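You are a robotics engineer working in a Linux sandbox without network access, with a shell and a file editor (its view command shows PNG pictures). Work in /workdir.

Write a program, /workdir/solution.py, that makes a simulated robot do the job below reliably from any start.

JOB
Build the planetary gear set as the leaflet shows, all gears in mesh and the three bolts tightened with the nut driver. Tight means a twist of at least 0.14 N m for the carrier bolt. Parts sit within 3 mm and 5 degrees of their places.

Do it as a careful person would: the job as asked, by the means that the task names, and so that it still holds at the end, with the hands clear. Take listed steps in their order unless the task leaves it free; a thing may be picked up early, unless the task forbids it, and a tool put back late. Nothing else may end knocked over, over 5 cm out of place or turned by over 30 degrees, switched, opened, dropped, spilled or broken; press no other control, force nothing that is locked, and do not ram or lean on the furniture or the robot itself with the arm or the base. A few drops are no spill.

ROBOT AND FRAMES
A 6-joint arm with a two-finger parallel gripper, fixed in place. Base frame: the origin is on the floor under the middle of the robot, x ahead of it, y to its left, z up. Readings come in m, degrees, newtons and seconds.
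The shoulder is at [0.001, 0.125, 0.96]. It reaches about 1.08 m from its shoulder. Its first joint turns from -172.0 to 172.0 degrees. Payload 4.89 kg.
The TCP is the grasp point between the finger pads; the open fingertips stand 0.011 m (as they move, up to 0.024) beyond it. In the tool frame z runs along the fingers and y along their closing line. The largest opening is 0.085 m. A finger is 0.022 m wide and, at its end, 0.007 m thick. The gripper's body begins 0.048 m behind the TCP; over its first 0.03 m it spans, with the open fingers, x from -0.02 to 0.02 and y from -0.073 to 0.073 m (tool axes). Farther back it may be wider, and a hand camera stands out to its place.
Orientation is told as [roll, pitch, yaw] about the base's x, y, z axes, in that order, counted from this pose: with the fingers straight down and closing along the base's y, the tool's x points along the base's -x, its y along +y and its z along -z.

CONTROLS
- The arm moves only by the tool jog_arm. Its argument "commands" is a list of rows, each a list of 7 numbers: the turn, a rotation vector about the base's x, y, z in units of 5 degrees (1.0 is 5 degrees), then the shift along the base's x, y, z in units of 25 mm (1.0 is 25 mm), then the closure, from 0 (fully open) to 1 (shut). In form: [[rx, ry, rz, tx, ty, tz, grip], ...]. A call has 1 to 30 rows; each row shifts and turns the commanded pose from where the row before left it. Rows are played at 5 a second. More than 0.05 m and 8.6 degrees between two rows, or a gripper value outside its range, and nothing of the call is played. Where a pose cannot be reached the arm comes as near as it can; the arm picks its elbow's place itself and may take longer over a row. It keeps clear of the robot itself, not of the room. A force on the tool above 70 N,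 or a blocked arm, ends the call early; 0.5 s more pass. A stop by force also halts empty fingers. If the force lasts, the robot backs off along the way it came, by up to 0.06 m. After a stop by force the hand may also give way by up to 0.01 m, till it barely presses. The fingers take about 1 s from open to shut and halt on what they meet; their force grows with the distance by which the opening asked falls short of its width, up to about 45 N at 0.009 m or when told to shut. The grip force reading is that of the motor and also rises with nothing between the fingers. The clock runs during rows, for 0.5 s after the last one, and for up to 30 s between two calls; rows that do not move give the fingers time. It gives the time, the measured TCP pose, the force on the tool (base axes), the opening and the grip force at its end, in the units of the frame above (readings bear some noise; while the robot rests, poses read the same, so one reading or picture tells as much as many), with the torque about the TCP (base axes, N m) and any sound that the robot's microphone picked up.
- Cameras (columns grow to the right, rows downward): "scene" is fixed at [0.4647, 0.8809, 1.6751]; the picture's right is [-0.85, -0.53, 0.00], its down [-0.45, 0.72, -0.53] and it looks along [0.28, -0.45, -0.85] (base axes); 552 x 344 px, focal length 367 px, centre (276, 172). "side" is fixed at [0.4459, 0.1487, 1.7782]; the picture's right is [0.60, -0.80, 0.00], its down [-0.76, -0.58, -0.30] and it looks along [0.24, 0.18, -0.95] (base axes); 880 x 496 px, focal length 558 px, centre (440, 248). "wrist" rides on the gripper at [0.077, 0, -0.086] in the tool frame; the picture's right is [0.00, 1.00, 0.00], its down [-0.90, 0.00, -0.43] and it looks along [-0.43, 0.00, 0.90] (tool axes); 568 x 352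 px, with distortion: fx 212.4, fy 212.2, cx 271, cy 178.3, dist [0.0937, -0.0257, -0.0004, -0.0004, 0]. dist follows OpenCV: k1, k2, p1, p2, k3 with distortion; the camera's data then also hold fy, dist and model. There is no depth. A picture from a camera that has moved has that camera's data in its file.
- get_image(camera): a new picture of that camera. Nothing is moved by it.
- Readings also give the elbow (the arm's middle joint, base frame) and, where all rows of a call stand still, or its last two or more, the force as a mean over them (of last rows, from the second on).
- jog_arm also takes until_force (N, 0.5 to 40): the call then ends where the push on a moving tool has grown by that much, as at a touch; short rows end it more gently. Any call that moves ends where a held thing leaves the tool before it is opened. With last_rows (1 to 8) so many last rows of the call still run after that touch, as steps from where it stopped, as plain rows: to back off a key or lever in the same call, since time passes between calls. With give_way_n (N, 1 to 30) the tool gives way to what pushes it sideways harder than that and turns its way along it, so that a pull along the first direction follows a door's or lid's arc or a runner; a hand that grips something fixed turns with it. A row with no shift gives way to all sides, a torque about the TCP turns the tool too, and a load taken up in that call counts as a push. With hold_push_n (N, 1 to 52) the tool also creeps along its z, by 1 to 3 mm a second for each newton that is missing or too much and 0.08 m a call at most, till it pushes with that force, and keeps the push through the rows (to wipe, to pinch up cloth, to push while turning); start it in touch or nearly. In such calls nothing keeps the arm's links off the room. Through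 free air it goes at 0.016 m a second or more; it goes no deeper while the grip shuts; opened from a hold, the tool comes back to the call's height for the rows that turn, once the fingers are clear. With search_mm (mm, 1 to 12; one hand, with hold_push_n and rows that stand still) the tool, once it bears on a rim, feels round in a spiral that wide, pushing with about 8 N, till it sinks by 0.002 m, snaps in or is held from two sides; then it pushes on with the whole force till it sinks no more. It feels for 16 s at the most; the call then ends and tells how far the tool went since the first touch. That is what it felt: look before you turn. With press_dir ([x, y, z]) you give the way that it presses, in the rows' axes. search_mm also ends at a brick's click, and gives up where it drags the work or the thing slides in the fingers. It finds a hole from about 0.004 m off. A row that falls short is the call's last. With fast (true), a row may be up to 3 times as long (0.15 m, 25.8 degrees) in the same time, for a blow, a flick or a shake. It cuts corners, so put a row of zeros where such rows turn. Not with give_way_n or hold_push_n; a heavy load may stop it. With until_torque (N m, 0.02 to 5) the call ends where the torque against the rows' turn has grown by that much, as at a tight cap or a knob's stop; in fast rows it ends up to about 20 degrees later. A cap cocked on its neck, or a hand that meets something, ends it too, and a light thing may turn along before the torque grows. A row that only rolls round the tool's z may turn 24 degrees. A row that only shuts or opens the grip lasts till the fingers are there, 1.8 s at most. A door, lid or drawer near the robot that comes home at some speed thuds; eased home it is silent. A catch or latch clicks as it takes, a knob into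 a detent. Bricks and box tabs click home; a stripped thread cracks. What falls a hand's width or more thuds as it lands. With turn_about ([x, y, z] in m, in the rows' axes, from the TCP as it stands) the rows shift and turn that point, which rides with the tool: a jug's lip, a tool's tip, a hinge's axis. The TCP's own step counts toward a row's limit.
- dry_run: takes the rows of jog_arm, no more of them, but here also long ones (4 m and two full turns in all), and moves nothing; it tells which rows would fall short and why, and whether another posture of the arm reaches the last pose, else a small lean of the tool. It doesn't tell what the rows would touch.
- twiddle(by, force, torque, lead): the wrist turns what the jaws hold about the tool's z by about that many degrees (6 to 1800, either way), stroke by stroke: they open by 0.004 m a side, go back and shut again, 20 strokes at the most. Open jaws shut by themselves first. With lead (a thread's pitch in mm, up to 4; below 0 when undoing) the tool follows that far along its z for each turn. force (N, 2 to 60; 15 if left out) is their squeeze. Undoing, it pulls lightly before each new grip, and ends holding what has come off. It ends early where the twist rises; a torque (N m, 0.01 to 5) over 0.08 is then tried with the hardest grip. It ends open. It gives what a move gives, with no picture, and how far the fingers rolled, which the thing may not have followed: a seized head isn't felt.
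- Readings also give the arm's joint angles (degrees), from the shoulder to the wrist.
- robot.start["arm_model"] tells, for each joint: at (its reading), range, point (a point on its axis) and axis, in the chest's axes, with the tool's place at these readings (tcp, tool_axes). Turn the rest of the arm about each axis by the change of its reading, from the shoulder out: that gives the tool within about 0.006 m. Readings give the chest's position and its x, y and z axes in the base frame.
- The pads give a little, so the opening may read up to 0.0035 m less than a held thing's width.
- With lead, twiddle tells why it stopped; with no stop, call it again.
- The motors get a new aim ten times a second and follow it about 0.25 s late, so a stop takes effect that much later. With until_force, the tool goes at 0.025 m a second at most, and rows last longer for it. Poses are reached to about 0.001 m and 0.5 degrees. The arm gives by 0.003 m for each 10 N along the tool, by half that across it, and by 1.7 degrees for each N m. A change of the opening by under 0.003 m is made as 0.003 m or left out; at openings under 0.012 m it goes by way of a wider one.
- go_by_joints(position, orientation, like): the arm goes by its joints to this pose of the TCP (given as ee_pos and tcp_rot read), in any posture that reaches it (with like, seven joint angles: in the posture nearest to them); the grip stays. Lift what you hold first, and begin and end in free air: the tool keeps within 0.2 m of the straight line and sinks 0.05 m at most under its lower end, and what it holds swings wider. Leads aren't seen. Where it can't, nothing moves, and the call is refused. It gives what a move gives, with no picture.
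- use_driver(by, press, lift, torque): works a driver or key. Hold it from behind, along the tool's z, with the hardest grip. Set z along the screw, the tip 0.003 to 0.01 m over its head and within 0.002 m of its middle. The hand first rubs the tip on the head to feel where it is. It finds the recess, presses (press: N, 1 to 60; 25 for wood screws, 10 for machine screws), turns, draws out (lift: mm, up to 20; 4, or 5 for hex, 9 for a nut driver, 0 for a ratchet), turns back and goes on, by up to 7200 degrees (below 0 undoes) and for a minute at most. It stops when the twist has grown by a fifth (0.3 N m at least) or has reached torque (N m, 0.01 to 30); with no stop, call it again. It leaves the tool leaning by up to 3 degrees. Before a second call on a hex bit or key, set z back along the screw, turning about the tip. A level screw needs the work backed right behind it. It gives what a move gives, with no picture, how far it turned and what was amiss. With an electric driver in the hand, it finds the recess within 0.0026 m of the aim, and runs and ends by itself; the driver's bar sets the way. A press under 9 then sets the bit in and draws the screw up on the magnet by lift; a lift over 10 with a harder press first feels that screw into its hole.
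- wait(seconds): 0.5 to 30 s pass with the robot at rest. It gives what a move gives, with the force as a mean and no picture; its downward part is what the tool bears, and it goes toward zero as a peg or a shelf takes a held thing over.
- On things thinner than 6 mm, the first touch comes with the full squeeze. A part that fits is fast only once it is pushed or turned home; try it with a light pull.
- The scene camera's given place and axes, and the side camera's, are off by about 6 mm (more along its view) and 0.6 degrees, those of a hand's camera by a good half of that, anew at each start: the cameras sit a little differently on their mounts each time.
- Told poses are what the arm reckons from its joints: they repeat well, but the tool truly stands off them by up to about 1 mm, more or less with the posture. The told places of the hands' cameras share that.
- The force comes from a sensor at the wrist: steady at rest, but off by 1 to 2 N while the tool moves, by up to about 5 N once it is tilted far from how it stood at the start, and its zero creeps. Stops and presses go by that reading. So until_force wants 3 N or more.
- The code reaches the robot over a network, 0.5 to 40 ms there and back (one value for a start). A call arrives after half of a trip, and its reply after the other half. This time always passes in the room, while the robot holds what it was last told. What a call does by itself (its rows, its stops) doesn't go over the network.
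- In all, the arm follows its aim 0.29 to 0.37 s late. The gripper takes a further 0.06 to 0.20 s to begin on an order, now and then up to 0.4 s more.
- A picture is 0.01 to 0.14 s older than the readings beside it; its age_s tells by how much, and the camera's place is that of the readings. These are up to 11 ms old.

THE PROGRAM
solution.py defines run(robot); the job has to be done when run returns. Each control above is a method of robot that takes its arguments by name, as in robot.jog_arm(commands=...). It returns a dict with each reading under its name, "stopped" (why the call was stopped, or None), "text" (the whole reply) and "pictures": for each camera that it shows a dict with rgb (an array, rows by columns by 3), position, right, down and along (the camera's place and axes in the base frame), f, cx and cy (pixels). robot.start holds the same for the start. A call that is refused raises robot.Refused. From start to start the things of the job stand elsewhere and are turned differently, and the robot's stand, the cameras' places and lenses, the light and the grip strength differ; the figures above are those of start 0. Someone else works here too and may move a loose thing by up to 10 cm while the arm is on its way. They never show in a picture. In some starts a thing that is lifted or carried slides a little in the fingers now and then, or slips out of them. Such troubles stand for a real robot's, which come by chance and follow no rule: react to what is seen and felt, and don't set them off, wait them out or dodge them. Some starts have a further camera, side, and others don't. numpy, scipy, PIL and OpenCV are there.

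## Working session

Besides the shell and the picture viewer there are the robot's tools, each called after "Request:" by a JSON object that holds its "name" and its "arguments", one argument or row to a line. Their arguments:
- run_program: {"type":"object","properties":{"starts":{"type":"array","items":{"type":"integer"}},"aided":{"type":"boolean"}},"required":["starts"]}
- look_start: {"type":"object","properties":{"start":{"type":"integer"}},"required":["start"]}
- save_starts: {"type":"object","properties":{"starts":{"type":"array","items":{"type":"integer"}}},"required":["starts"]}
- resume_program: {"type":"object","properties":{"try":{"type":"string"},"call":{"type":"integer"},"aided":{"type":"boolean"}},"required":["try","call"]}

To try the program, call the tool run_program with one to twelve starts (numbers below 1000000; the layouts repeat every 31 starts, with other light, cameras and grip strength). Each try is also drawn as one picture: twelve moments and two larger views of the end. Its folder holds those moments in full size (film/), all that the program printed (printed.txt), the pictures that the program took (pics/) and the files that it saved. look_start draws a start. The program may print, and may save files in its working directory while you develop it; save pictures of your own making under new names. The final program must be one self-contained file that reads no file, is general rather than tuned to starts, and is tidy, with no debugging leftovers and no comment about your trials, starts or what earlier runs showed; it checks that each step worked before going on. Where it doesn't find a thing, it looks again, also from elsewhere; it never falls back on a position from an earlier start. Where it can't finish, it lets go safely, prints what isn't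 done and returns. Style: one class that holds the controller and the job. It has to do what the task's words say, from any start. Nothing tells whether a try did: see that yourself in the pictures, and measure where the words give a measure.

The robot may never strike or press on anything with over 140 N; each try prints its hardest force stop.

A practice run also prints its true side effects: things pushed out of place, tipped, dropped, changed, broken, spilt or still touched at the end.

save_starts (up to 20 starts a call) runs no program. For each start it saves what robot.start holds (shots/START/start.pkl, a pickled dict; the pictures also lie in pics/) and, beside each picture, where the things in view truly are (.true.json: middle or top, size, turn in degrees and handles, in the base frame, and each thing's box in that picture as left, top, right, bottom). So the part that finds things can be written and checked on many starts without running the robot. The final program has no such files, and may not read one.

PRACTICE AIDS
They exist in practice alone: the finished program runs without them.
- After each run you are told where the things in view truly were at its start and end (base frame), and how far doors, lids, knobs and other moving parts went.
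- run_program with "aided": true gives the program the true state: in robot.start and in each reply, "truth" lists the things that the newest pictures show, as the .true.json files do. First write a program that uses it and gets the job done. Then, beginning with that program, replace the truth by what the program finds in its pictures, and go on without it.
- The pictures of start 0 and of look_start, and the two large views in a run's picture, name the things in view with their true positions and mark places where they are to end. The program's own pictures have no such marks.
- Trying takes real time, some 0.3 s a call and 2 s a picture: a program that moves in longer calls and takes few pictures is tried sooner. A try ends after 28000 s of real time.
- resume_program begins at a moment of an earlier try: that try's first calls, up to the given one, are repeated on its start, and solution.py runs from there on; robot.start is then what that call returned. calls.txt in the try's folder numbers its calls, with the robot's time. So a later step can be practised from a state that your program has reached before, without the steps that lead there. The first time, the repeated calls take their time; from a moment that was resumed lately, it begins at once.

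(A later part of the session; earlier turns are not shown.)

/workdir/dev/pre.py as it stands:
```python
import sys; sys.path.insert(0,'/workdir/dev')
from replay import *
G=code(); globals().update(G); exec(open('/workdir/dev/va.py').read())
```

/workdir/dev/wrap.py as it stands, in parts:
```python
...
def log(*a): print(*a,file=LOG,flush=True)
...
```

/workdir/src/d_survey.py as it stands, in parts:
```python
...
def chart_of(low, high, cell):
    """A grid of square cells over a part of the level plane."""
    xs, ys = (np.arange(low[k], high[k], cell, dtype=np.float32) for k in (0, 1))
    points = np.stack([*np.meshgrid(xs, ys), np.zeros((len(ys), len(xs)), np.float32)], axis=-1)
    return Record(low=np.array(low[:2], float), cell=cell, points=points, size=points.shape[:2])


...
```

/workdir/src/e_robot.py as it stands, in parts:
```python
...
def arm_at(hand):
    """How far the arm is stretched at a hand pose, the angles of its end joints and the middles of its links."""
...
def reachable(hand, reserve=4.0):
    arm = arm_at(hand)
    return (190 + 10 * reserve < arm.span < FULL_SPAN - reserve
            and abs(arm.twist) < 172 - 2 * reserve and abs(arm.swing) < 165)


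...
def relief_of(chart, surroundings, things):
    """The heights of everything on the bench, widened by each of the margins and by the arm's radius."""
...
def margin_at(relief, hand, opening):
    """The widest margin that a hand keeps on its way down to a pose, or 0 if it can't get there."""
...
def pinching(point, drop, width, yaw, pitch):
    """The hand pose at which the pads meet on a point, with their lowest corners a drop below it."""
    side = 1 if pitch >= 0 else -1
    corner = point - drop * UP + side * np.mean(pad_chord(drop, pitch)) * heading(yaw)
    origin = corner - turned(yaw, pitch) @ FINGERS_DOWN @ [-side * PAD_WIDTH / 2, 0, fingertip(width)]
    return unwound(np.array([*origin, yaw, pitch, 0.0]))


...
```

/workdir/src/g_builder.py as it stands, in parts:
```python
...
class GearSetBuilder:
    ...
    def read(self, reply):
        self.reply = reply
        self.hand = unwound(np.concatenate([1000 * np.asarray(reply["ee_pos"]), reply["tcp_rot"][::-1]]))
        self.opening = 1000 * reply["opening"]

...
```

Request:
{"name": "run_program", "arguments": {
  "starts": [14,21,150,153,154,124,125,129],
  "aided": true
}}

```text
start 14: the program ran to its end; ended at 1897 s after 955 calls; force stops 0; side effects: none; picture: runs/031_start14/film.png
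truly, at the start (base frame, m): planet carrier middle [0.674, 0.384, 0.757], turned -2.0 degrees; bronze thrust washer middle [0.618, 0.702, 0.759], turned -90.0 degrees; bronze thrust washer middle [0.618, 0.654, 0.759], turned -90.0 degrees; bronze thrust washer middle [0.618, 0.606, 0.759], turned -90.0 degrees; bronze thrust washer middle [0.618, 0.558, 0.759], turned -90.0 degrees; needle bearing middle [0.551, 0.485, 0.749], turned -81.0 degrees; planet gear middle [0.558, 0.1, 0.749], turned 14.0 degrees; needle bearing middle [0.746, 0.535, 0.749], turned 158.0 degrees; planet gear middle [0.549, -0.013, 0.749], turned -135.0 degrees; needle bearing middle [0.48, 0.585, 0.749], turned -36.0 degrees; planet gear middle [0.517, 0.312, 0.749], turned 3.0 degrees; sun gear middle [0.525, 0.8, 0.768], turned -155.0 degrees; ring gear middle [0.699, 0.175, 0.756], turned -76.0 degrees; carrier plate middle [0.729, 0.725, 0.75], turned 163.0 degrees; thrust bearing middle [0.55, 0.232, 0.745], turned 161.0 degrees; carrier bolt middle [0.51, 0.573, 0.746], turned 4.0 degrees
truly, at the end (base frame, m): planet carrier middle [0.674, 0.385, 0.757], turned -2.0 degrees; bronze thrust washer middle [0.652, 0.35, 0.751], turned -153.0 degrees; bronze thrust washer middle [0.654, 0.421, 0.751], turned -173.0 degrees; bronze thrust washer middle [0.715, 0.384, 0.751], turned -119.0 degrees; bronze thrust washer middle [0.674, 0.385, 0.751], turned -110.0 degrees; needle bearing middle [0.715, 0.384, 0.761], turned -105.0 degrees; planet gear middle [0.654, 0.422, 0.761], turned 114.0 degrees; needle bearing middle [0.652, 0.349, 0.761], turned 146.0 degrees; planet gear middle [0.715, 0.384, 0.761], turned -76.0 degrees; needle bearing middle [0.654, 0.421, 0.761],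 turned 3.0 degrees; planet gear middle [0.652, 0.35, 0.761], turned 17.0 degrees; sun gear middle [0.674, 0.385, 0.78], turned -158.0 degrees; ring gear middle [0.673, 0.386, 0.766], turned -115.0 degrees; carrier plate middle [0.674, 0.385, 0.781], turned -122.0 degrees; thrust bearing middle [0.673, 0.385, 0.796], turned 168.0 degrees; carrier bolt middle [0.632, 0.386, 0.773], turned -92.0 degrees
The gear set is built and its bolts are tight.

start 21: the program ran to its end; ended at 1375 s after 702 calls; force stops 0; side effects: none; picture: runs/031_start21/film.png
truly, at the start (base frame, m): planet carrier middle [0.588, 0.382, 0.757], turned 178.0 degrees; bronze thrust washer middle [0.596, 0.662, 0.759], turned -91.0 degrees; bronze thrust washer middle [0.595, 0.614, 0.759], turned -91.0 degrees; bronze thrust washer middle [0.595, 0.566, 0.759], turned -91.0 degrees; bronze thrust washer middle [0.594, 0.518, 0.759], turned -91.0 degrees; needle bearing middle [0.598, 0.742, 0.749], turned 40.0 degrees; planet gear middle [0.445, 0.013, 0.749], turned 27.0 degrees; needle bearing middle [0.704, 0.476, 0.749], turned 42.0 degrees; planet gear middle [0.554, 0.113, 0.749], turned -144.0 degrees; needle bearing middle [0.463, 0.628, 0.749], turned 75.0 degrees; planet gear middle [0.484, -0.066, 0.749], turned 76.0 degrees; sun gear middle [0.448, 0.399, 0.768], turned -6.0 degrees; ring gear middle [0.727, 0.181, 0.756], turned 96.0 degrees; carrier plate middle [0.714, 0.709, 0.75], turned 31.0 degrees; thrust bearing middle [0.449, 0.176, 0.745], turned 75.0 degrees; carrier bolt middle [0.416, 0.63, 0.747], turned 63.0 degrees
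truly, at the end (base frame, m): planet carrier middle [0.587, 0.382, 0.757], turned 178.0 degrees; bronze thrust washer middle [0.606, 0.345, 0.751], turned -174.0 degrees; bronze thrust washer middle [0.545, 0.383, 0.751], turned -147.0 degrees; bronze thrust washer middle [0.609, 0.417, 0.751], turned -135.0 degrees; bronze thrust washer middle [0.587, 0.382, 0.751], turned -115.0 degrees; needle bearing middle [0.606, 0.345, 0.761], turned 44.0 degrees; planet gear middle [0.609, 0.417, 0.761], turned 10.0 degrees; needle bearing middle [0.546, 0.384, 0.761], turned 28.0 degrees; planet gear middle [0.605, 0.345, 0.761], turned -137.0 degrees; needle bearing middle [0.609, 0.417, 0.761], turned 88.0 degrees; planet gear middle [0.545, 0.384, 0.761], turned 80.0 degrees; sun gear middle [0.587, 0.382, 0.78], turned -22.0 degrees; ring gear middle [0.586, 0.382, 0.766], turned 94.0 degrees; carrier plate middle [0.587, 0.382, 0.781], turned 58.0 degrees; thrust bearing middle [0.587, 0.382, 0.796], turned 89.0 degrees; carrier bolt middle [0.565, 0.346, 0.773], turned -82.0 degrees
The gear set is built and its bolts are tight.

start 150: the program ran to its end; ended at 1380 s after 707 calls; force stops 0; side effects: none; picture: runs/031_start150/film.png
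truly, at the start (base frame, m): planet carrier middle [0.582, 0.374, 0.757], turned -104.0 degrees; bronze thrust washer middle [0.668, 0.652, 0.759], turned -90.0 degrees; bronze thrust washer middle [0.668, 0.604, 0.759], turned -90.0 degrees; bronze thrust washer middle [0.668, 0.556, 0.759], turned -90.0 degrees; bronze thrust washer middle [0.668, 0.508, 0.759], turned -90.0 degrees; needle bearing middle [0.742, 0.357, 0.749], turned 139.0 degrees; planet gear middle [0.821, 0.386, 0.749], turned 23.0 degrees; needle bearing middle [0.687, 0.725, 0.749], turned -129.0 degrees; planet gear middle [0.815, 0.266, 0.749], turned -84.0 degrees; needle bearing middle [0.552, 0.764, 0.749], turned -77.0 degrees; planet gear middle [0.575, -0.074, 0.749], turned -142.0 degrees; sun gear middle [0.739, 0.273, 0.768], turned -80.0 degrees; ring gear middle [0.813, 0.128, 0.756], turned 86.0 degrees; carrier plate middle [0.78, 0.571, 0.75], turned 18.0 degrees; thrust bearing middle [0.684, -0.019, 0.745], turned 174.0 degrees; carrier bolt middle [0.714, 0.43, 0.747], turned 107.0 degrees
truly, at the end (base frame, m): planet carrier middle [0.582, 0.375, 0.757], turned -104.0 degrees; bronze thrust washer middle [0.573, 0.334, 0.751], turned -33.0 degrees; bronze thrust washer middle [0.552, 0.403, 0.751], turned -161.0 degrees; bronze thrust washer middle [0.622, 0.386, 0.751], turned -105.0 degrees; bronze thrust washer middle [0.582, 0.375, 0.751], turned -95.0 degrees; needle bearing middle [0.622, 0.386, 0.761], turned 157.0 degrees; planet gear middle [0.573, 0.335, 0.761], turned 16.0 degrees; needle bearing middle [0.572, 0.334, 0.761], turned -95.0 degrees; planet gear middle [0.552, 0.403, 0.761], turned -33.0 degrees; needle bearing middle [0.553, 0.403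, 0.761], turned -118.0 degrees; planet gear middle [0.621, 0.387, 0.761], turned -54.0 degrees; sun gear middle [0.582, 0.375, 0.78], turned -64.0 degrees; ring gear middle [0.582, 0.376, 0.766], turned 61.0 degrees; carrier plate middle [0.582, 0.375, 0.781], turned 16.0 degrees; thrust bearing middle [0.582, 0.375, 0.796], turned -150.0 degrees; carrier bolt middle [0.542, 0.363, 0.773], turned 175.0 degrees
The gear set is built and its bolts are tight.

start 153: the program ran to its end; ended at 1333 s after 683 calls; force stops 0; side effects: none; picture: runs/031_start153/film.png
truly, at the start (base frame, m): planet carrier middle [0.621, 0.225, 0.757], turned 27.0 degrees; bronze thrust washer middle [0.668, 0.552, 0.759], turned -90.0 degrees; bronze thrust washer middle [0.668, 0.504, 0.759], turned -90.0 degrees; bronze thrust washer middle [0.668, 0.456, 0.759], turned -90.0 degrees; bronze thrust washer middle [0.668, 0.408, 0.759], turned -90.0 degrees; needle bearing middle [0.552, 0.419, 0.749], turned 52.0 degrees; planet gear middle [0.559, -0.038, 0.749], turned -160.0 degrees; needle bearing middle [0.54, 0.558, 0.749], turned 43.0 degrees; planet gear middle [0.586, -0.147, 0.749], turned -62.0 degrees; needle bearing middle [0.892, 0.249, 0.749], turned 76.0 degrees; planet gear middle [0.59, 0.038, 0.749], turned 179.0 degrees; sun gear middle [0.81, 0.494, 0.768], turned -96.0 degrees; ring gear middle [0.828, 0.057, 0.756], turned -86.0 degrees; carrier plate middle [0.779, 0.639, 0.75], turned -98.0 degrees; thrust bearing middle [0.775, 0.243, 0.745], turned 126.0 degrees; carrier bolt middle [0.549, 0.489, 0.747], turned 123.0 degrees
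truly, at the end (base frame, m): planet carrier middle [0.622, 0.224, 0.757], turned 26.0 degrees; bronze thrust washer middle [0.619, 0.183, 0.751], turned -74.0 degrees; bronze thrust washer middle [0.587, 0.248, 0.751], turned -171.0 degrees; bronze thrust washer middle [0.659, 0.242, 0.751], turned -127.0 degrees; bronze thrust washer middle [0.622, 0.224, 0.751], turned -144.0 degrees; needle bearing middle [0.659, 0.243, 0.761], turned 23.0 degrees; planet gear middle [0.658, 0.242, 0.761], turned 170.0 degrees; needle bearing middle [0.588, 0.247, 0.761], turned -8.0 degrees; planet gear middle [0.619, 0.183, 0.761], turned -21.0 degrees; needle bearing middle [0.619, 0.183, 0.761], turned 63.0 degrees; planet gear middle [0.588, 0.247, 0.761], turned -93.0 degrees; sun gear middle [0.622, 0.224, 0.78], turned -94.0 degrees; ring gear middle [0.622, 0.224, 0.766], turned -41.0 degrees; carrier plate middle [0.622, 0.225, 0.781], turned -94.0 degrees; thrust bearing middle [0.622, 0.224, 0.796], turned 106.0 degrees; carrier bolt middle [0.625, 0.266, 0.773], turned 29.0 degrees
The gear set is built and its bolts are tight.

start 154: the program ran to its end; ended at 1635 s after 876 calls; force stops 0; side effects: none; picture: runs/031_start154/film.png
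truly, at the start (base frame, m): planet carrier middle [0.708, 0.341, 0.757], turned -88.0 degrees; bronze thrust washer middle [0.668, 0.652, 0.759], turned -90.0 degrees; bronze thrust washer middle [0.668, 0.604, 0.759], turned -90.0 degrees; bronze thrust washer middle [0.668, 0.556, 0.759], turned -90.0 degrees; bronze thrust washer middle [0.668, 0.508, 0.759], turned -90.0 degrees; needle bearing middle [0.555, 0.427, 0.749], turned -73.0 degrees; planet gear middle [0.54, 0.485, 0.749], turned -169.0 degrees; needle bearing middle [0.726, 0.47, 0.749], turned 179.0 degrees; planet gear middle [0.738, 0.217, 0.749], turned 73.0 degrees; needle bearing middle [0.835, 0.634, 0.749], turned -23.0 degrees; planet gear middle [0.555, 0.365, 0.749], turned 36.0 degrees; sun gear middle [0.871, 0.467, 0.768], turned 118.0 degrees; ring gear middle [0.611, 0.108, 0.756], turned 178.0 degrees; carrier plate middle [0.698, 0.769, 0.75], turned -66.0 degrees; thrust bearing middle [0.585, -0.08, 0.745], turned -44.0 degrees; carrier bolt middle [0.847, 0.403, 0.747], turned -131.0 degrees
truly, at the end (base frame, m): planet carrier middle [0.709, 0.341, 0.757], turned -88.0 degrees; bronze thrust washer middle [0.71, 0.3, 0.751], turned -147.0 degrees; bronze thrust washer middle [0.672, 0.36, 0.751], turned -139.0 degrees; bronze thrust washer middle [0.743, 0.363, 0.751], turned -121.0 degrees; bronze thrust washer middle [0.708, 0.342, 0.751], turned -139.0 degrees; needle bearing middle [0.743, 0.363, 0.761], turned -119.0 degrees; planet gear middle [0.672, 0.361, 0.761], turned 127.0 degrees; needle bearing middle [0.672, 0.361, 0.761], turned 166.0 degrees; planet gear middle [0.71, 0.3, 0.761], turned 151.0 degrees; needle bearing middle [0.71, 0.3, 0.761],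 turned -58.0 degrees; planet gear middle [0.744, 0.363, 0.761], turned 34.0 degrees; sun gear middle [0.709, 0.341, 0.78], turned 152.0 degrees; ring gear middle [0.709, 0.342, 0.766], turned 174.0 degrees; carrier plate middle [0.709, 0.342, 0.781], turned -88.0 degrees; thrust bearing middle [0.708, 0.342, 0.796], turned -21.0 degrees; carrier bolt middle [0.673, 0.319, 0.773], turned 134.0 degrees
The gear set is built and its bolts are tight.

start 124: the program ran to its end; ended at 1395 s after 651 calls; force stops 0; side effects: none; picture: runs/031_start124/film.png
truly, at the start (base frame, m): planet carrier middle [0.804, 0.344, 0.757], turned -111.0 degrees; bronze thrust washer middle [0.738, 0.633, 0.759], turned -100.0 degrees; bronze thrust washer middle [0.73, 0.585, 0.759], turned -100.0 degrees; bronze thrust washer middle [0.721, 0.538, 0.759], turned -100.0 degrees; bronze thrust washer middle [0.712, 0.491, 0.759], turned -100.0 degrees; needle bearing middle [0.572, 0.698, 0.749], turned 82.0 degrees; planet gear middle [0.546, 0.06, 0.749], turned 40.0 degrees; needle bearing middle [0.771, 0.722, 0.749], turned 52.0 degrees; planet gear middle [0.682, 0.162, 0.749], turned 177.0 degrees; needle bearing middle [0.646, 0.334, 0.749], turned 68.0 degrees; planet gear middle [0.558, -0.008, 0.749], turned -2.0 degrees; sun gear middle [0.612, 0.404, 0.768], turned 177.0 degrees; ring gear middle [0.791, 0.108, 0.756], turned -176.0 degrees; carrier plate middle [0.873, 0.687, 0.75], turned 52.0 degrees; thrust bearing middle [0.646, 0.236, 0.745], turned -107.0 degrees; carrier bolt middle [0.712, 0.806, 0.747], turned 50.0 degrees
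truly, at the end (base frame, m): planet carrier middle [0.803, 0.344, 0.757], turned -111.0 degrees; bronze thrust washer middle [0.788, 0.305, 0.751], turned -75.0 degrees; bronze thrust washer middle [0.777, 0.375, 0.751], turned -37.0 degrees; bronze thrust washer middle [0.844, 0.35, 0.751], turned 179.0 degrees; bronze thrust washer middle [0.803, 0.343, 0.751], turned -110.0 degrees; needle bearing middle [0.777, 0.375, 0.761], turned 71.0 degrees; planet gear middle [0.546, 0.06, 0.749], turned 40.0 degrees; needle bearing middle [0.832, 0.764, 0.749], turned 41.0 degrees; planet gear middle [0.682, 0.162, 0.749], turned 177.0 degrees; needle bearing middle [0.844, 0.35, 0.761], turned 112.0 degrees; planet gear middle [0.558, -0.008, 0.749], turned -2.0 degrees; sun gear middle [0.612, 0.404, 0.768], turned 177.0 degrees; ring gear middle [0.791, 0.108, 0.756], turned -176.0 degrees; carrier plate middle [0.873, 0.687, 0.75], turned 52.0 degrees; thrust bearing middle [0.646, 0.236, 0.745], turned -107.0 degrees; carrier bolt middle [0.712, 0.806, 0.747], turned 50.0 degrees
Stopped because there is no needle bearing in sight that the fingers can take. Not done: fit a needle bearing; fit a planet gear; fit a planet gear; fit a planet gear; fit a sun gear; fit a ring gear; fit a carrier plate; fit a bolt; fit a bolt; fit a bolt; tighten a bolt; tighten a bolt; tighten a bolt; put the nut driver back; fit a thrust bearing.

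start 125: the program ran to its end; ended at 1408 s after 715 calls; force stops 0; side effects: none; picture: runs/031_start125/film.png
truly, at the start (base frame, m): planet carrier middle [0.68, 0.369, 0.757], turned -82.0 degrees; bronze thrust washer middle [0.668, 0.652, 0.759], turned -90.0 degrees; bronze thrust washer middle [0.668, 0.604, 0.759], turned -90.0 degrees; bronze thrust washer middle [0.668, 0.556, 0.759], turned -90.0 degrees; bronze thrust washer middle [0.668, 0.508, 0.759], turned -90.0 degrees; needle bearing middle [0.859, 0.46, 0.749], turned 10.0 degrees; planet gear middle [0.538, 0.217, 0.749], turned 134.0 degrees; needle bearing middle [0.881, 0.603, 0.749], turned 169.0 degrees; planet gear middle [0.551, 0.125, 0.749], turned -77.0 degrees; needle bearing middle [0.622, 0.252, 0.749], turned 137.0 degrees; planet gear middle [0.638, 0.198, 0.749], turned 170.0 degrees; sun gear middle [0.54, 0.553, 0.768], turned 19.0 degrees; ring gear middle [0.751, 0.162, 0.756], turned -89.0 degrees; carrier plate middle [0.783, 0.597, 0.75], turned 15.0 degrees; thrust bearing middle [0.801, -0.017, 0.745], turned -142.0 degrees; carrier bolt middle [0.557, 0.417, 0.747], turned 88.0 degrees
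truly, at the end (base frame, m): planet carrier middle [0.68, 0.369, 0.757], turned -82.0 degrees; bronze thrust washer middle [0.687, 0.328, 0.751], turned 22.0 degrees; bronze thrust washer middle [0.642, 0.384, 0.751], turned -163.0 degrees; bronze thrust washer middle [0.712, 0.394, 0.751], turned -73.0 degrees; bronze thrust washer middle [0.68, 0.369, 0.751], turned -133.0 degrees; needle bearing middle [0.642, 0.384, 0.761], turned -8.0 degrees; planet gear middle [0.642, 0.384, 0.761], turned 90.0 degrees; needle bearing middle [0.686, 0.328, 0.761], turned 144.0 degrees; planet gear middle [0.713, 0.394, 0.761], turned -56.0 degrees; needle bearing middle [0.712, 0.394, 0.761], turned 82.0 degrees; planet gear middle [0.686, 0.329, 0.761], turned 136.0 degrees; sun gear middle [0.68, 0.368, 0.78], turned -3.0 degrees; ring gear middle [0.681, 0.368, 0.766], turned -43.0 degrees; carrier plate middle [0.681, 0.369, 0.781], turned 38.0 degrees; thrust bearing middle [0.68, 0.368, 0.796], turned -124.0 degrees; carrier bolt middle [0.674, 0.41, 0.773], turned -103.0 degrees
The gear set is built and its bolts are tight.

start 129: the program ran to its end; ended at 1364 s after 677 calls; force stops 0; side effects: none; picture: runs/031_start129/film.png
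truly, at the start (base frame, m): planet carrier middle [0.649, 0.415, 0.757], turned -88.0 degrees; bronze thrust washer middle [0.613, 0.684, 0.759], turned -91.0 degrees; bronze thrust washer middle [0.612, 0.636, 0.759], turned -91.0 degrees; bronze thrust washer middle [0.611, 0.588, 0.759], turned -91.0 degrees; bronze thrust washer middle [0.609, 0.54, 0.759], turned -91.0 degrees; needle bearing middle [0.496, 0.593, 0.749], turned 44.0 degrees; planet gear middle [0.568, 0.15, 0.749], turned 83.0 degrees; needle bearing middle [0.679, 0.633, 0.749], turned -18.0 degrees; planet gear middle [0.557, 0.278, 0.749], turned 117.0 degrees; needle bearing middle [0.516, 0.451, 0.749], turned -139.0 degrees; planet gear middle [0.48, 0.308, 0.749], turned -134.0 degrees; sun gear middle [0.818, 0.492, 0.768], turned -168.0 degrees; ring gear middle [0.748, 0.23, 0.756], turned -117.0 degrees; carrier plate middle [0.741, 0.747, 0.75], turned -129.0 degrees; thrust bearing middle [0.488, 0.025, 0.745], turned -139.0 degrees; carrier bolt middle [0.547, 0.358, 0.747], turned -98.0 degrees
truly, at the end (base frame, m): planet carrier middle [0.65, 0.415, 0.757], turned -88.0 degrees; bronze thrust washer middle [0.651, 0.374, 0.751], turned -125.0 degrees; bronze thrust washer middle [0.614, 0.435, 0.751], turned -146.0 degrees; bronze thrust washer middle [0.685, 0.437, 0.751], turned -89.0 degrees; bronze thrust washer middle [0.65, 0.415, 0.751], turned -140.0 degrees; needle bearing middle [0.613, 0.435, 0.761], turned 91.0 degrees; planet gear middle [0.614, 0.435, 0.761], turned 103.0 degrees; needle bearing middle [0.651, 0.374, 0.761], turned -58.0 degrees; planet gear middle [0.651, 0.374, 0.761], turned 56.0 degrees; needle bearing middle [0.685, 0.436, 0.761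], turned -136.0 degrees; planet gear middle [0.685, 0.437, 0.761], turned -139.0 degrees; sun gear middle [0.65, 0.415, 0.78], turned -167.0 degrees; ring gear middle [0.651, 0.415, 0.766], turned -74.0 degrees; carrier plate middle [0.65, 0.415, 0.781], turned -88.0 degrees; thrust bearing middle [0.65, 0.415, 0.796], turned -87.0 degrees; carrier bolt middle [0.649, 0.457, 0.773], turned -104.0 degrees
The gear set is built and its bolts are tight.
```

```bash
cd /workdir; cat > dev/ov.sh <<'E'
#!/bin/bash
for d in /workdir/runs/$1_*; do echo "== $(basename $d)"; grep 'TROUBLE\|^END\|^ODD' $d/log.txt | grep -v heard | sed "s/RuntimeError//; s/'fit', 'bring_to_seat', //" | cut -c1-${2:-150}; done
E
chmod +x dev/ov.sh; dev/ov.sh 031; grep -v '^   #\|^TRUTH' runs/031_start124/log.txt | grep -A12 -m1 -B4 TROUBLE | cut -c1-170; grep '^STOCK' runs/031_start124/log.txt | sed -n '2p;3p;4p' | tr ';' '\n' | grep 'STOCK\|needle\|plate' | tr '\n' ';'; ls runs/031_start124/relief*
```

```text
== 031_start124
TROUBLE #165 ('the fingers missed the needle bearing') in ['take', 'pick', 'pick']
TROUBLE #215 ('there is no needle bearing in sight that the fingers can take') in ['take']
TROUBLE #270 ('the bolt is not where it was seen') in ['take', 'approach', 'measure', 'measure']
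TROUBLE #327 ('the bolt is not where it was seen') in ['take', 'approach', 'measure', 'measure']
TROUBLE #377 ('there is no needle bearing in sight that the fingers can take') in ['take']
TROUBLE #436 ('the needle bearing is not where it was seen') in ['take', 'approach', 'measure', 'measure']
TROUBLE #486 ('there is no needle bearing in sight that the fingers can take') in ['take']
TROUBLE #541 ('the bolt is not where it was seen') in ['take', 'approach', 'measure', 'measure']
TROUBLE #598 ('the bolt is not where it was seen') in ['take', 'approach', 'measure', 'measure']
TROUBLE #648 ('there is no needle bearing in sight that the fingers can take') in ['take']
END real 1682s cpu 436s mem 366
== 031_start125
END real 3152s cpu 156s mem 366
== 031_start129
TROUBLE #368 ('the bolt slipped out of the fingers') in ['take', 'put_down', 'set_down', 'travel', 'follow', 'play']
END real 3157s cpu 170s mem 350
== 031_start14
TROUBLE #167 ('the fingers missed the needle bearing') in ['take', 'pick', 'pick']
TROUBLE #277 ('there is no sun gear in sight that the fingers can take') in ['take']
TROUBLE #486 ("the carrier plate doesn't go into its seat") in ['insert', 'insert']
TROUBLE #787 ('the nut driver has shifted in the fingers') in ['tighten']
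END real 4413s cpu 259s mem 364
== 031_start150
TROUBLE #204 ('the planet gear slipped out of the fingers') in ['take', 'pick', 'pick', 'rise', 'move', 'follow', 'play']
END real 3298s cpu 187s mem 355
== 031_start153
TROUBLE #134 ('the fingers missed the needle bearing') in ['take', 'pick', 'pick']
END real 3250s cpu 186s mem 362
== 031_start154
TROUBLE #488 ("the bolt doesn't go into its seat") in ['take', 'put_down', 'stand_in_rack', 'insert', 'insert']
TROUBLE #630 ("the bolt doesn't go into its seat") in ['take', 'put_down', 'stand_in_rack', 'insert', 'insert']
END real 3315s cpu 206s mem 366
== 031_start21
TROUBLE #216 ('the fingers missed the planet gear') in ['take', 'pick', 'pick']
END real 3118s cpu 182s mem 380
CONFIRM #154 needle bearing 5 TRUE d=[ 0.15  0.41 -0.4 ] tilt 0  real 504s
CK 154
MEASURE #159 needle bearing 0.66 [771.97 722.58 748.6 ] moved [ 0.05 -0.07 -0.21] lean 0.0 spin 0.0 TRUE d=[ 0.97  0.58 -0.4 ] tilt 0 
PICK #159 needle bearing move cost 230.6 [766.83 716.86 767.91  48.   -25.     0.  ] 30
TROUBLE #165 RuntimeError('the fingers missed the needle bearing') in ['fit', 'bring_to_seat', 'take', 'pick', 'pick']
STOCK #198 14 views; wooden block 0.81 [698 566 754] L0; carrier plate 0.85 [874 687 750] L0; carrier 0.73 [803 343 758] L0; ring gear 0.64 [791 108 756] L0; nut driver 0
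MEASURE #205 bolt 0.60 [525.71 386.5  745.33] moved [-0.17  0.   -2.63] lean 79.3 spin 119.2 TRUE d=[-186.29 -419.5    -1.67] tilt 90 
MEASURE #210 bolt 0.63 [558.08 623.01 745.34] moved [ 0.35  0.61 -1.47] lean 79.4 spin -90.3 TRUE d=[-153.92 -182.99   -1.66] tilt 90 
MEASURE #215 bolt 0.57 [712.35 805.94 746.57] moved [ 0.74 -1.1  -0.56] lean 96.6 spin -136.9 TRUE d=[ 0.35 -0.06 -0.43] tilt 90 
TROUBLE #215 RuntimeError('there is no needle bearing in sight that the fingers can take') in ['fit', 'bring_to_seat', 'take']
STOCK #248 14 views; wooden block 0.80 [698 566 754] L0; carrier plate 0.82 [873 686 751] L0; carrier 0.73 [803 344 757] L0; ring gear 0.63 [791 108 756] L0; nut driver 0
MEASURE #255 bolt 0.63 [526.03 386.4  745.52] moved [-0.23  0.29 -3.  ] lean 81.7 spin 121.4 TRUE d=[-185.97 -419.6    -1.48] tilt 90 
MEASURE #260 bolt 0.66 [558.07 623.11 745.37] moved [ 0.12  0.94 -1.43] lean 79.7 spin -90.3 TRUE d=[-153.93 -182.89   -1.63] tilt 90 
MEASURE #265 bolt 0.46 [712.08 806.64 745.7 ] moved [ 1.48  1.16 -1.3 ] lean 84.1 spin 53.6 TRUE d=[ 0.08  0.64 -1.3 ] tilt 90 
TROUBLE #270 RuntimeError('the bolt is not where it was seen') in ['fit', 'bring_to_seat', 'take', 'approach', 'measure', 'measure']
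STOCK #305 15 views; wooden block 0.80 [698 566 754] L0; carrier plate 0.82 [873 687 750] L0; carrier 0.72 [803 343 758] L0; ring gear 0.66 [791 108 756] L0; nut driver 0
MEASURE #312 bolt 0.61 [525.97 386.4  745.36] moved [ 0.91 -0.49 -3.16] lean 79.6 spin 118.5 TRUE d=[-186.03 -419.6    -1.64] tilt 90 
STOCK #39 13 views; carrier plate 0.83 [873 687 750] L0; needle bearing 0.79 [646 334 748] L0; needle bearing 0.71 [772 723 749] L0; needle bearing 0.71 [572 697 750] L0; needle bearing 0.37 [ 511 -377  749] L89; needle bearing 0.27 [ 985 -378  748] L92;STOCK #198 14 views; carrier plate 0.85 [874 687 750] L0; needle bearing 0.65 [831 764 750] L0; needle bearing 0.29 [ 989 -379  747] L93; needle bearing 0.27 [ 511 -378  748] L89;STOCK #248 14 views; carrier plate 0.82 [873 686 751] L0; needle bearing 0.69 [830 763 750] L0; needle bearing 0.33 [ 512 -378  748] L88;runs/031_start124/relief198.png
runs/031_start124/relief248.png
runs/031_start124/relief27.png
runs/031_start124/relief305.png
runs/031_start124/relief360.png
runs/031_start124/relief39.png
runs/031_start124/relief414.png
runs/031_start124/relief469.png
runs/031_start124/relief519.png
runs/031_start124/relief576.png
runs/031_start124/relief631.png
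```

View /workdir/runs/031_start124/film.png

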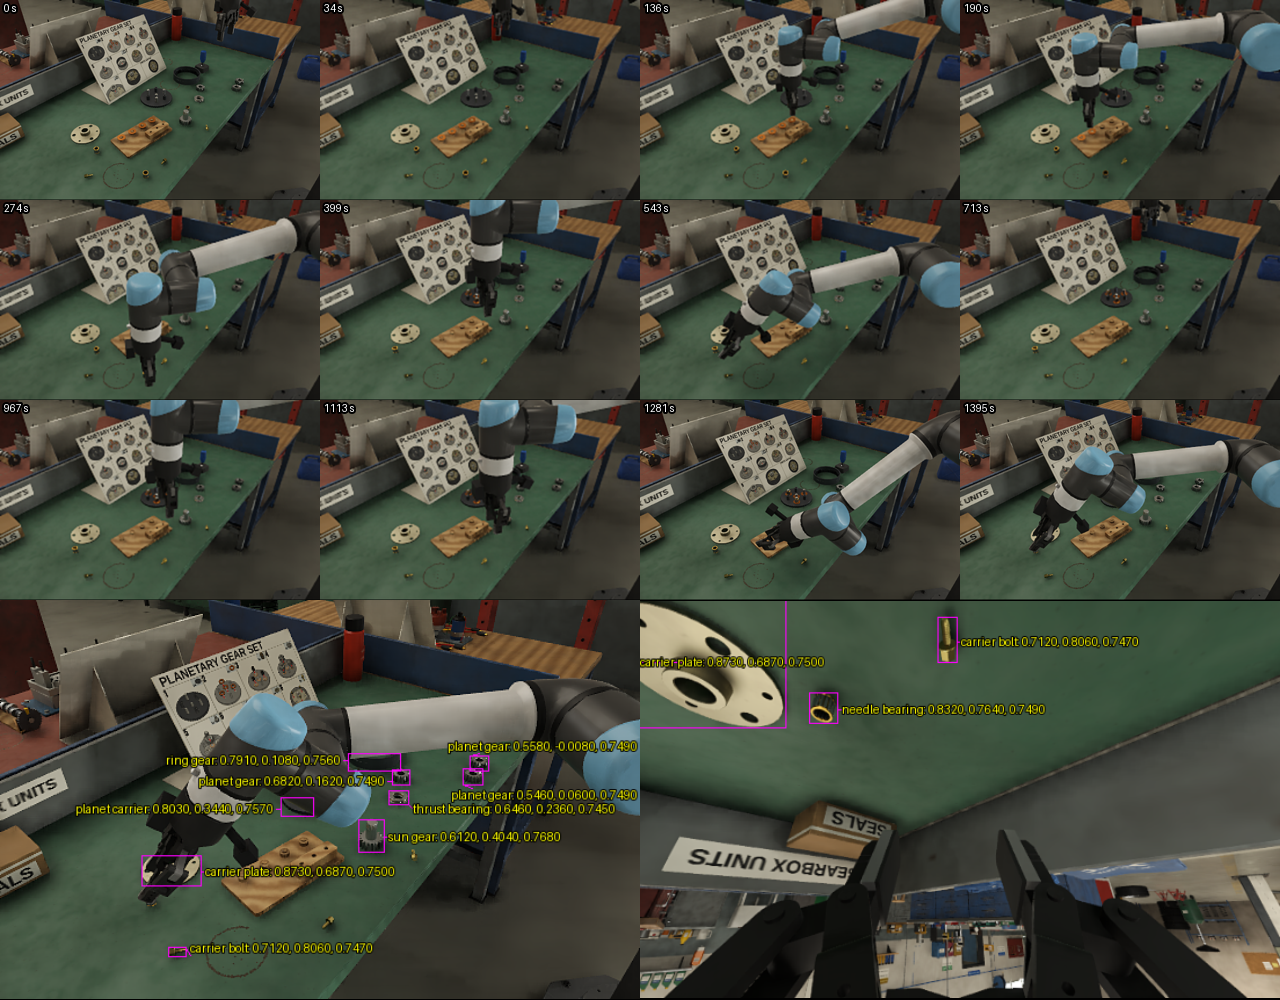

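```bash
cd /workdir && cat > /tmp/a.py <<'E'
exec(open('/workdir/dev/pre.py').read())
chart=chart_of((0,-600),(1400,600),2.0); R=relief_of(chart,np.full(chart.size,740,np.float32),[])
for pitch in (-40,-46,40,46,53,60,66,72):
    best=(0,)
    for yaw in range(-180,180,6):
        for r in range(1200,1000,-4):
            if r<=best[0]: break
            h=pinching(np.array([60.+r,0,751]),9,18,yaw,pitch)
            if reachable(h) and margin_at(R,h,30): best=(r,yaw,round(arm_at(h).twist)); break
    print(pitch,best)
E
python3 /tmp/a.py; python3 - <<'E'
import re,glob,math
# where moved things went
for f in sorted(glob.glob('/workdir/runs/0*/log.txt')):
    L=[l for l in open(f) if l.startswith(('TROUBLE','STOCK','PICK','MEASURE'))]
    for i,l in enumerate(L):
        m=re.match(r"TROUBLE #\d+ RuntimeError\('the (?:fingers missed the (.*?)'|(.*?) is not where)",l)
        if not m: continue
        k=m.group(1) or m.group(2)
        if k=='bolt': continue
        a=[x for x in L[:i] if x.startswith('STOCK')]; b=[x for x in L[i:] if x.startswith('STOCK')]
        if not a or not b: continue
        P=lambda s:[tuple(map(int,q.split()))[:2] for sc,q in re.findall(r'; '+k+r' (\S+) \[(.*?)\]',s) if float(sc)>.45]
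        A,B=P(a[-1]),P(b[0]); new=[p for p in B if all(math.dist(p,q)>8 for q in A)]
        if new and A:
            o=min(A,key=lambda q:math.dist(q,new[0])); print(f.split('/')[-2],k,o,new[0],'d %.0f r %.0f->%.0f'%(math.dist(o,new[0]),math.dist(o,(60,0)),math.dist(new[0],(60,0))))
E
```

```text
-40 (1060, 0, -7)
-46 (1068, -6, -1)
40 (1056, -168, 162)
46 (1068, -168, 163)
53 (1068, -162, 160)
60 (1036, -138, 139)
66 (0,)
72 (0,)
023_start14 needle bearing (480, 584) (506, 642) d 64 r 719->782
023_start14 carrier (673, 384) (604, 400) d 71 r 723->675
023_start19 planet gear (719, 364) (738, 287) d 79 r 753->736
023_start21 needle bearing (596, 743) (641, 806) d 77 r 916->994
023_start28 carrier (642, 323) (575, 303) d 70 r 666->598
023_start7 carrier (668, 349) (627, 412) d 75 r 701->701
025_start11 planet gear (595, -7) (533, -42) d 71 r 535->475
025_start13 carrier plate (900, 306) (951, 281) d 57 r 894->934
025_start2 nut driver (646, 120) (971, 17) d 341 r 598->911
025_start2 nut driver (971, 17) (654, -3) d 318 r 911->594
026_start12 thrust bearing (593, -92) (680, -45) d 99 r 541->622
026_start6 needle bearing (592, -227) (664, -162) d 97 r 578->625
027_start12 sun gear (493, 261) (612, 318) d 132 r 506->637
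027_start12 sun gear (612, 318) (1140, -249) d 775 r 637->1108
027_start12 sun gear (607, 340) (1024, 602) d 492 r 644->1137
029_start22 needle bearing (460, 502) (497, 446) d 67 r 642->624
029_start23 needle bearing (708, 521) (696, 470) d 52 r 831->791
029_start6 needle bearing (592, -227) (652, -181) d 76 r 578->619
031_start124 needle bearing (772, 723) (831, 764) d 72 r 1015->1085
031_start14 needle bearing (747, 535) (692, 515) d 59 r 871->815
031_start153 needle bearing (551, 420) (525, 328) d 96 r 646->569
031_start21 planet gear (444, 13) (459, 93) d 81 r 384->410
```

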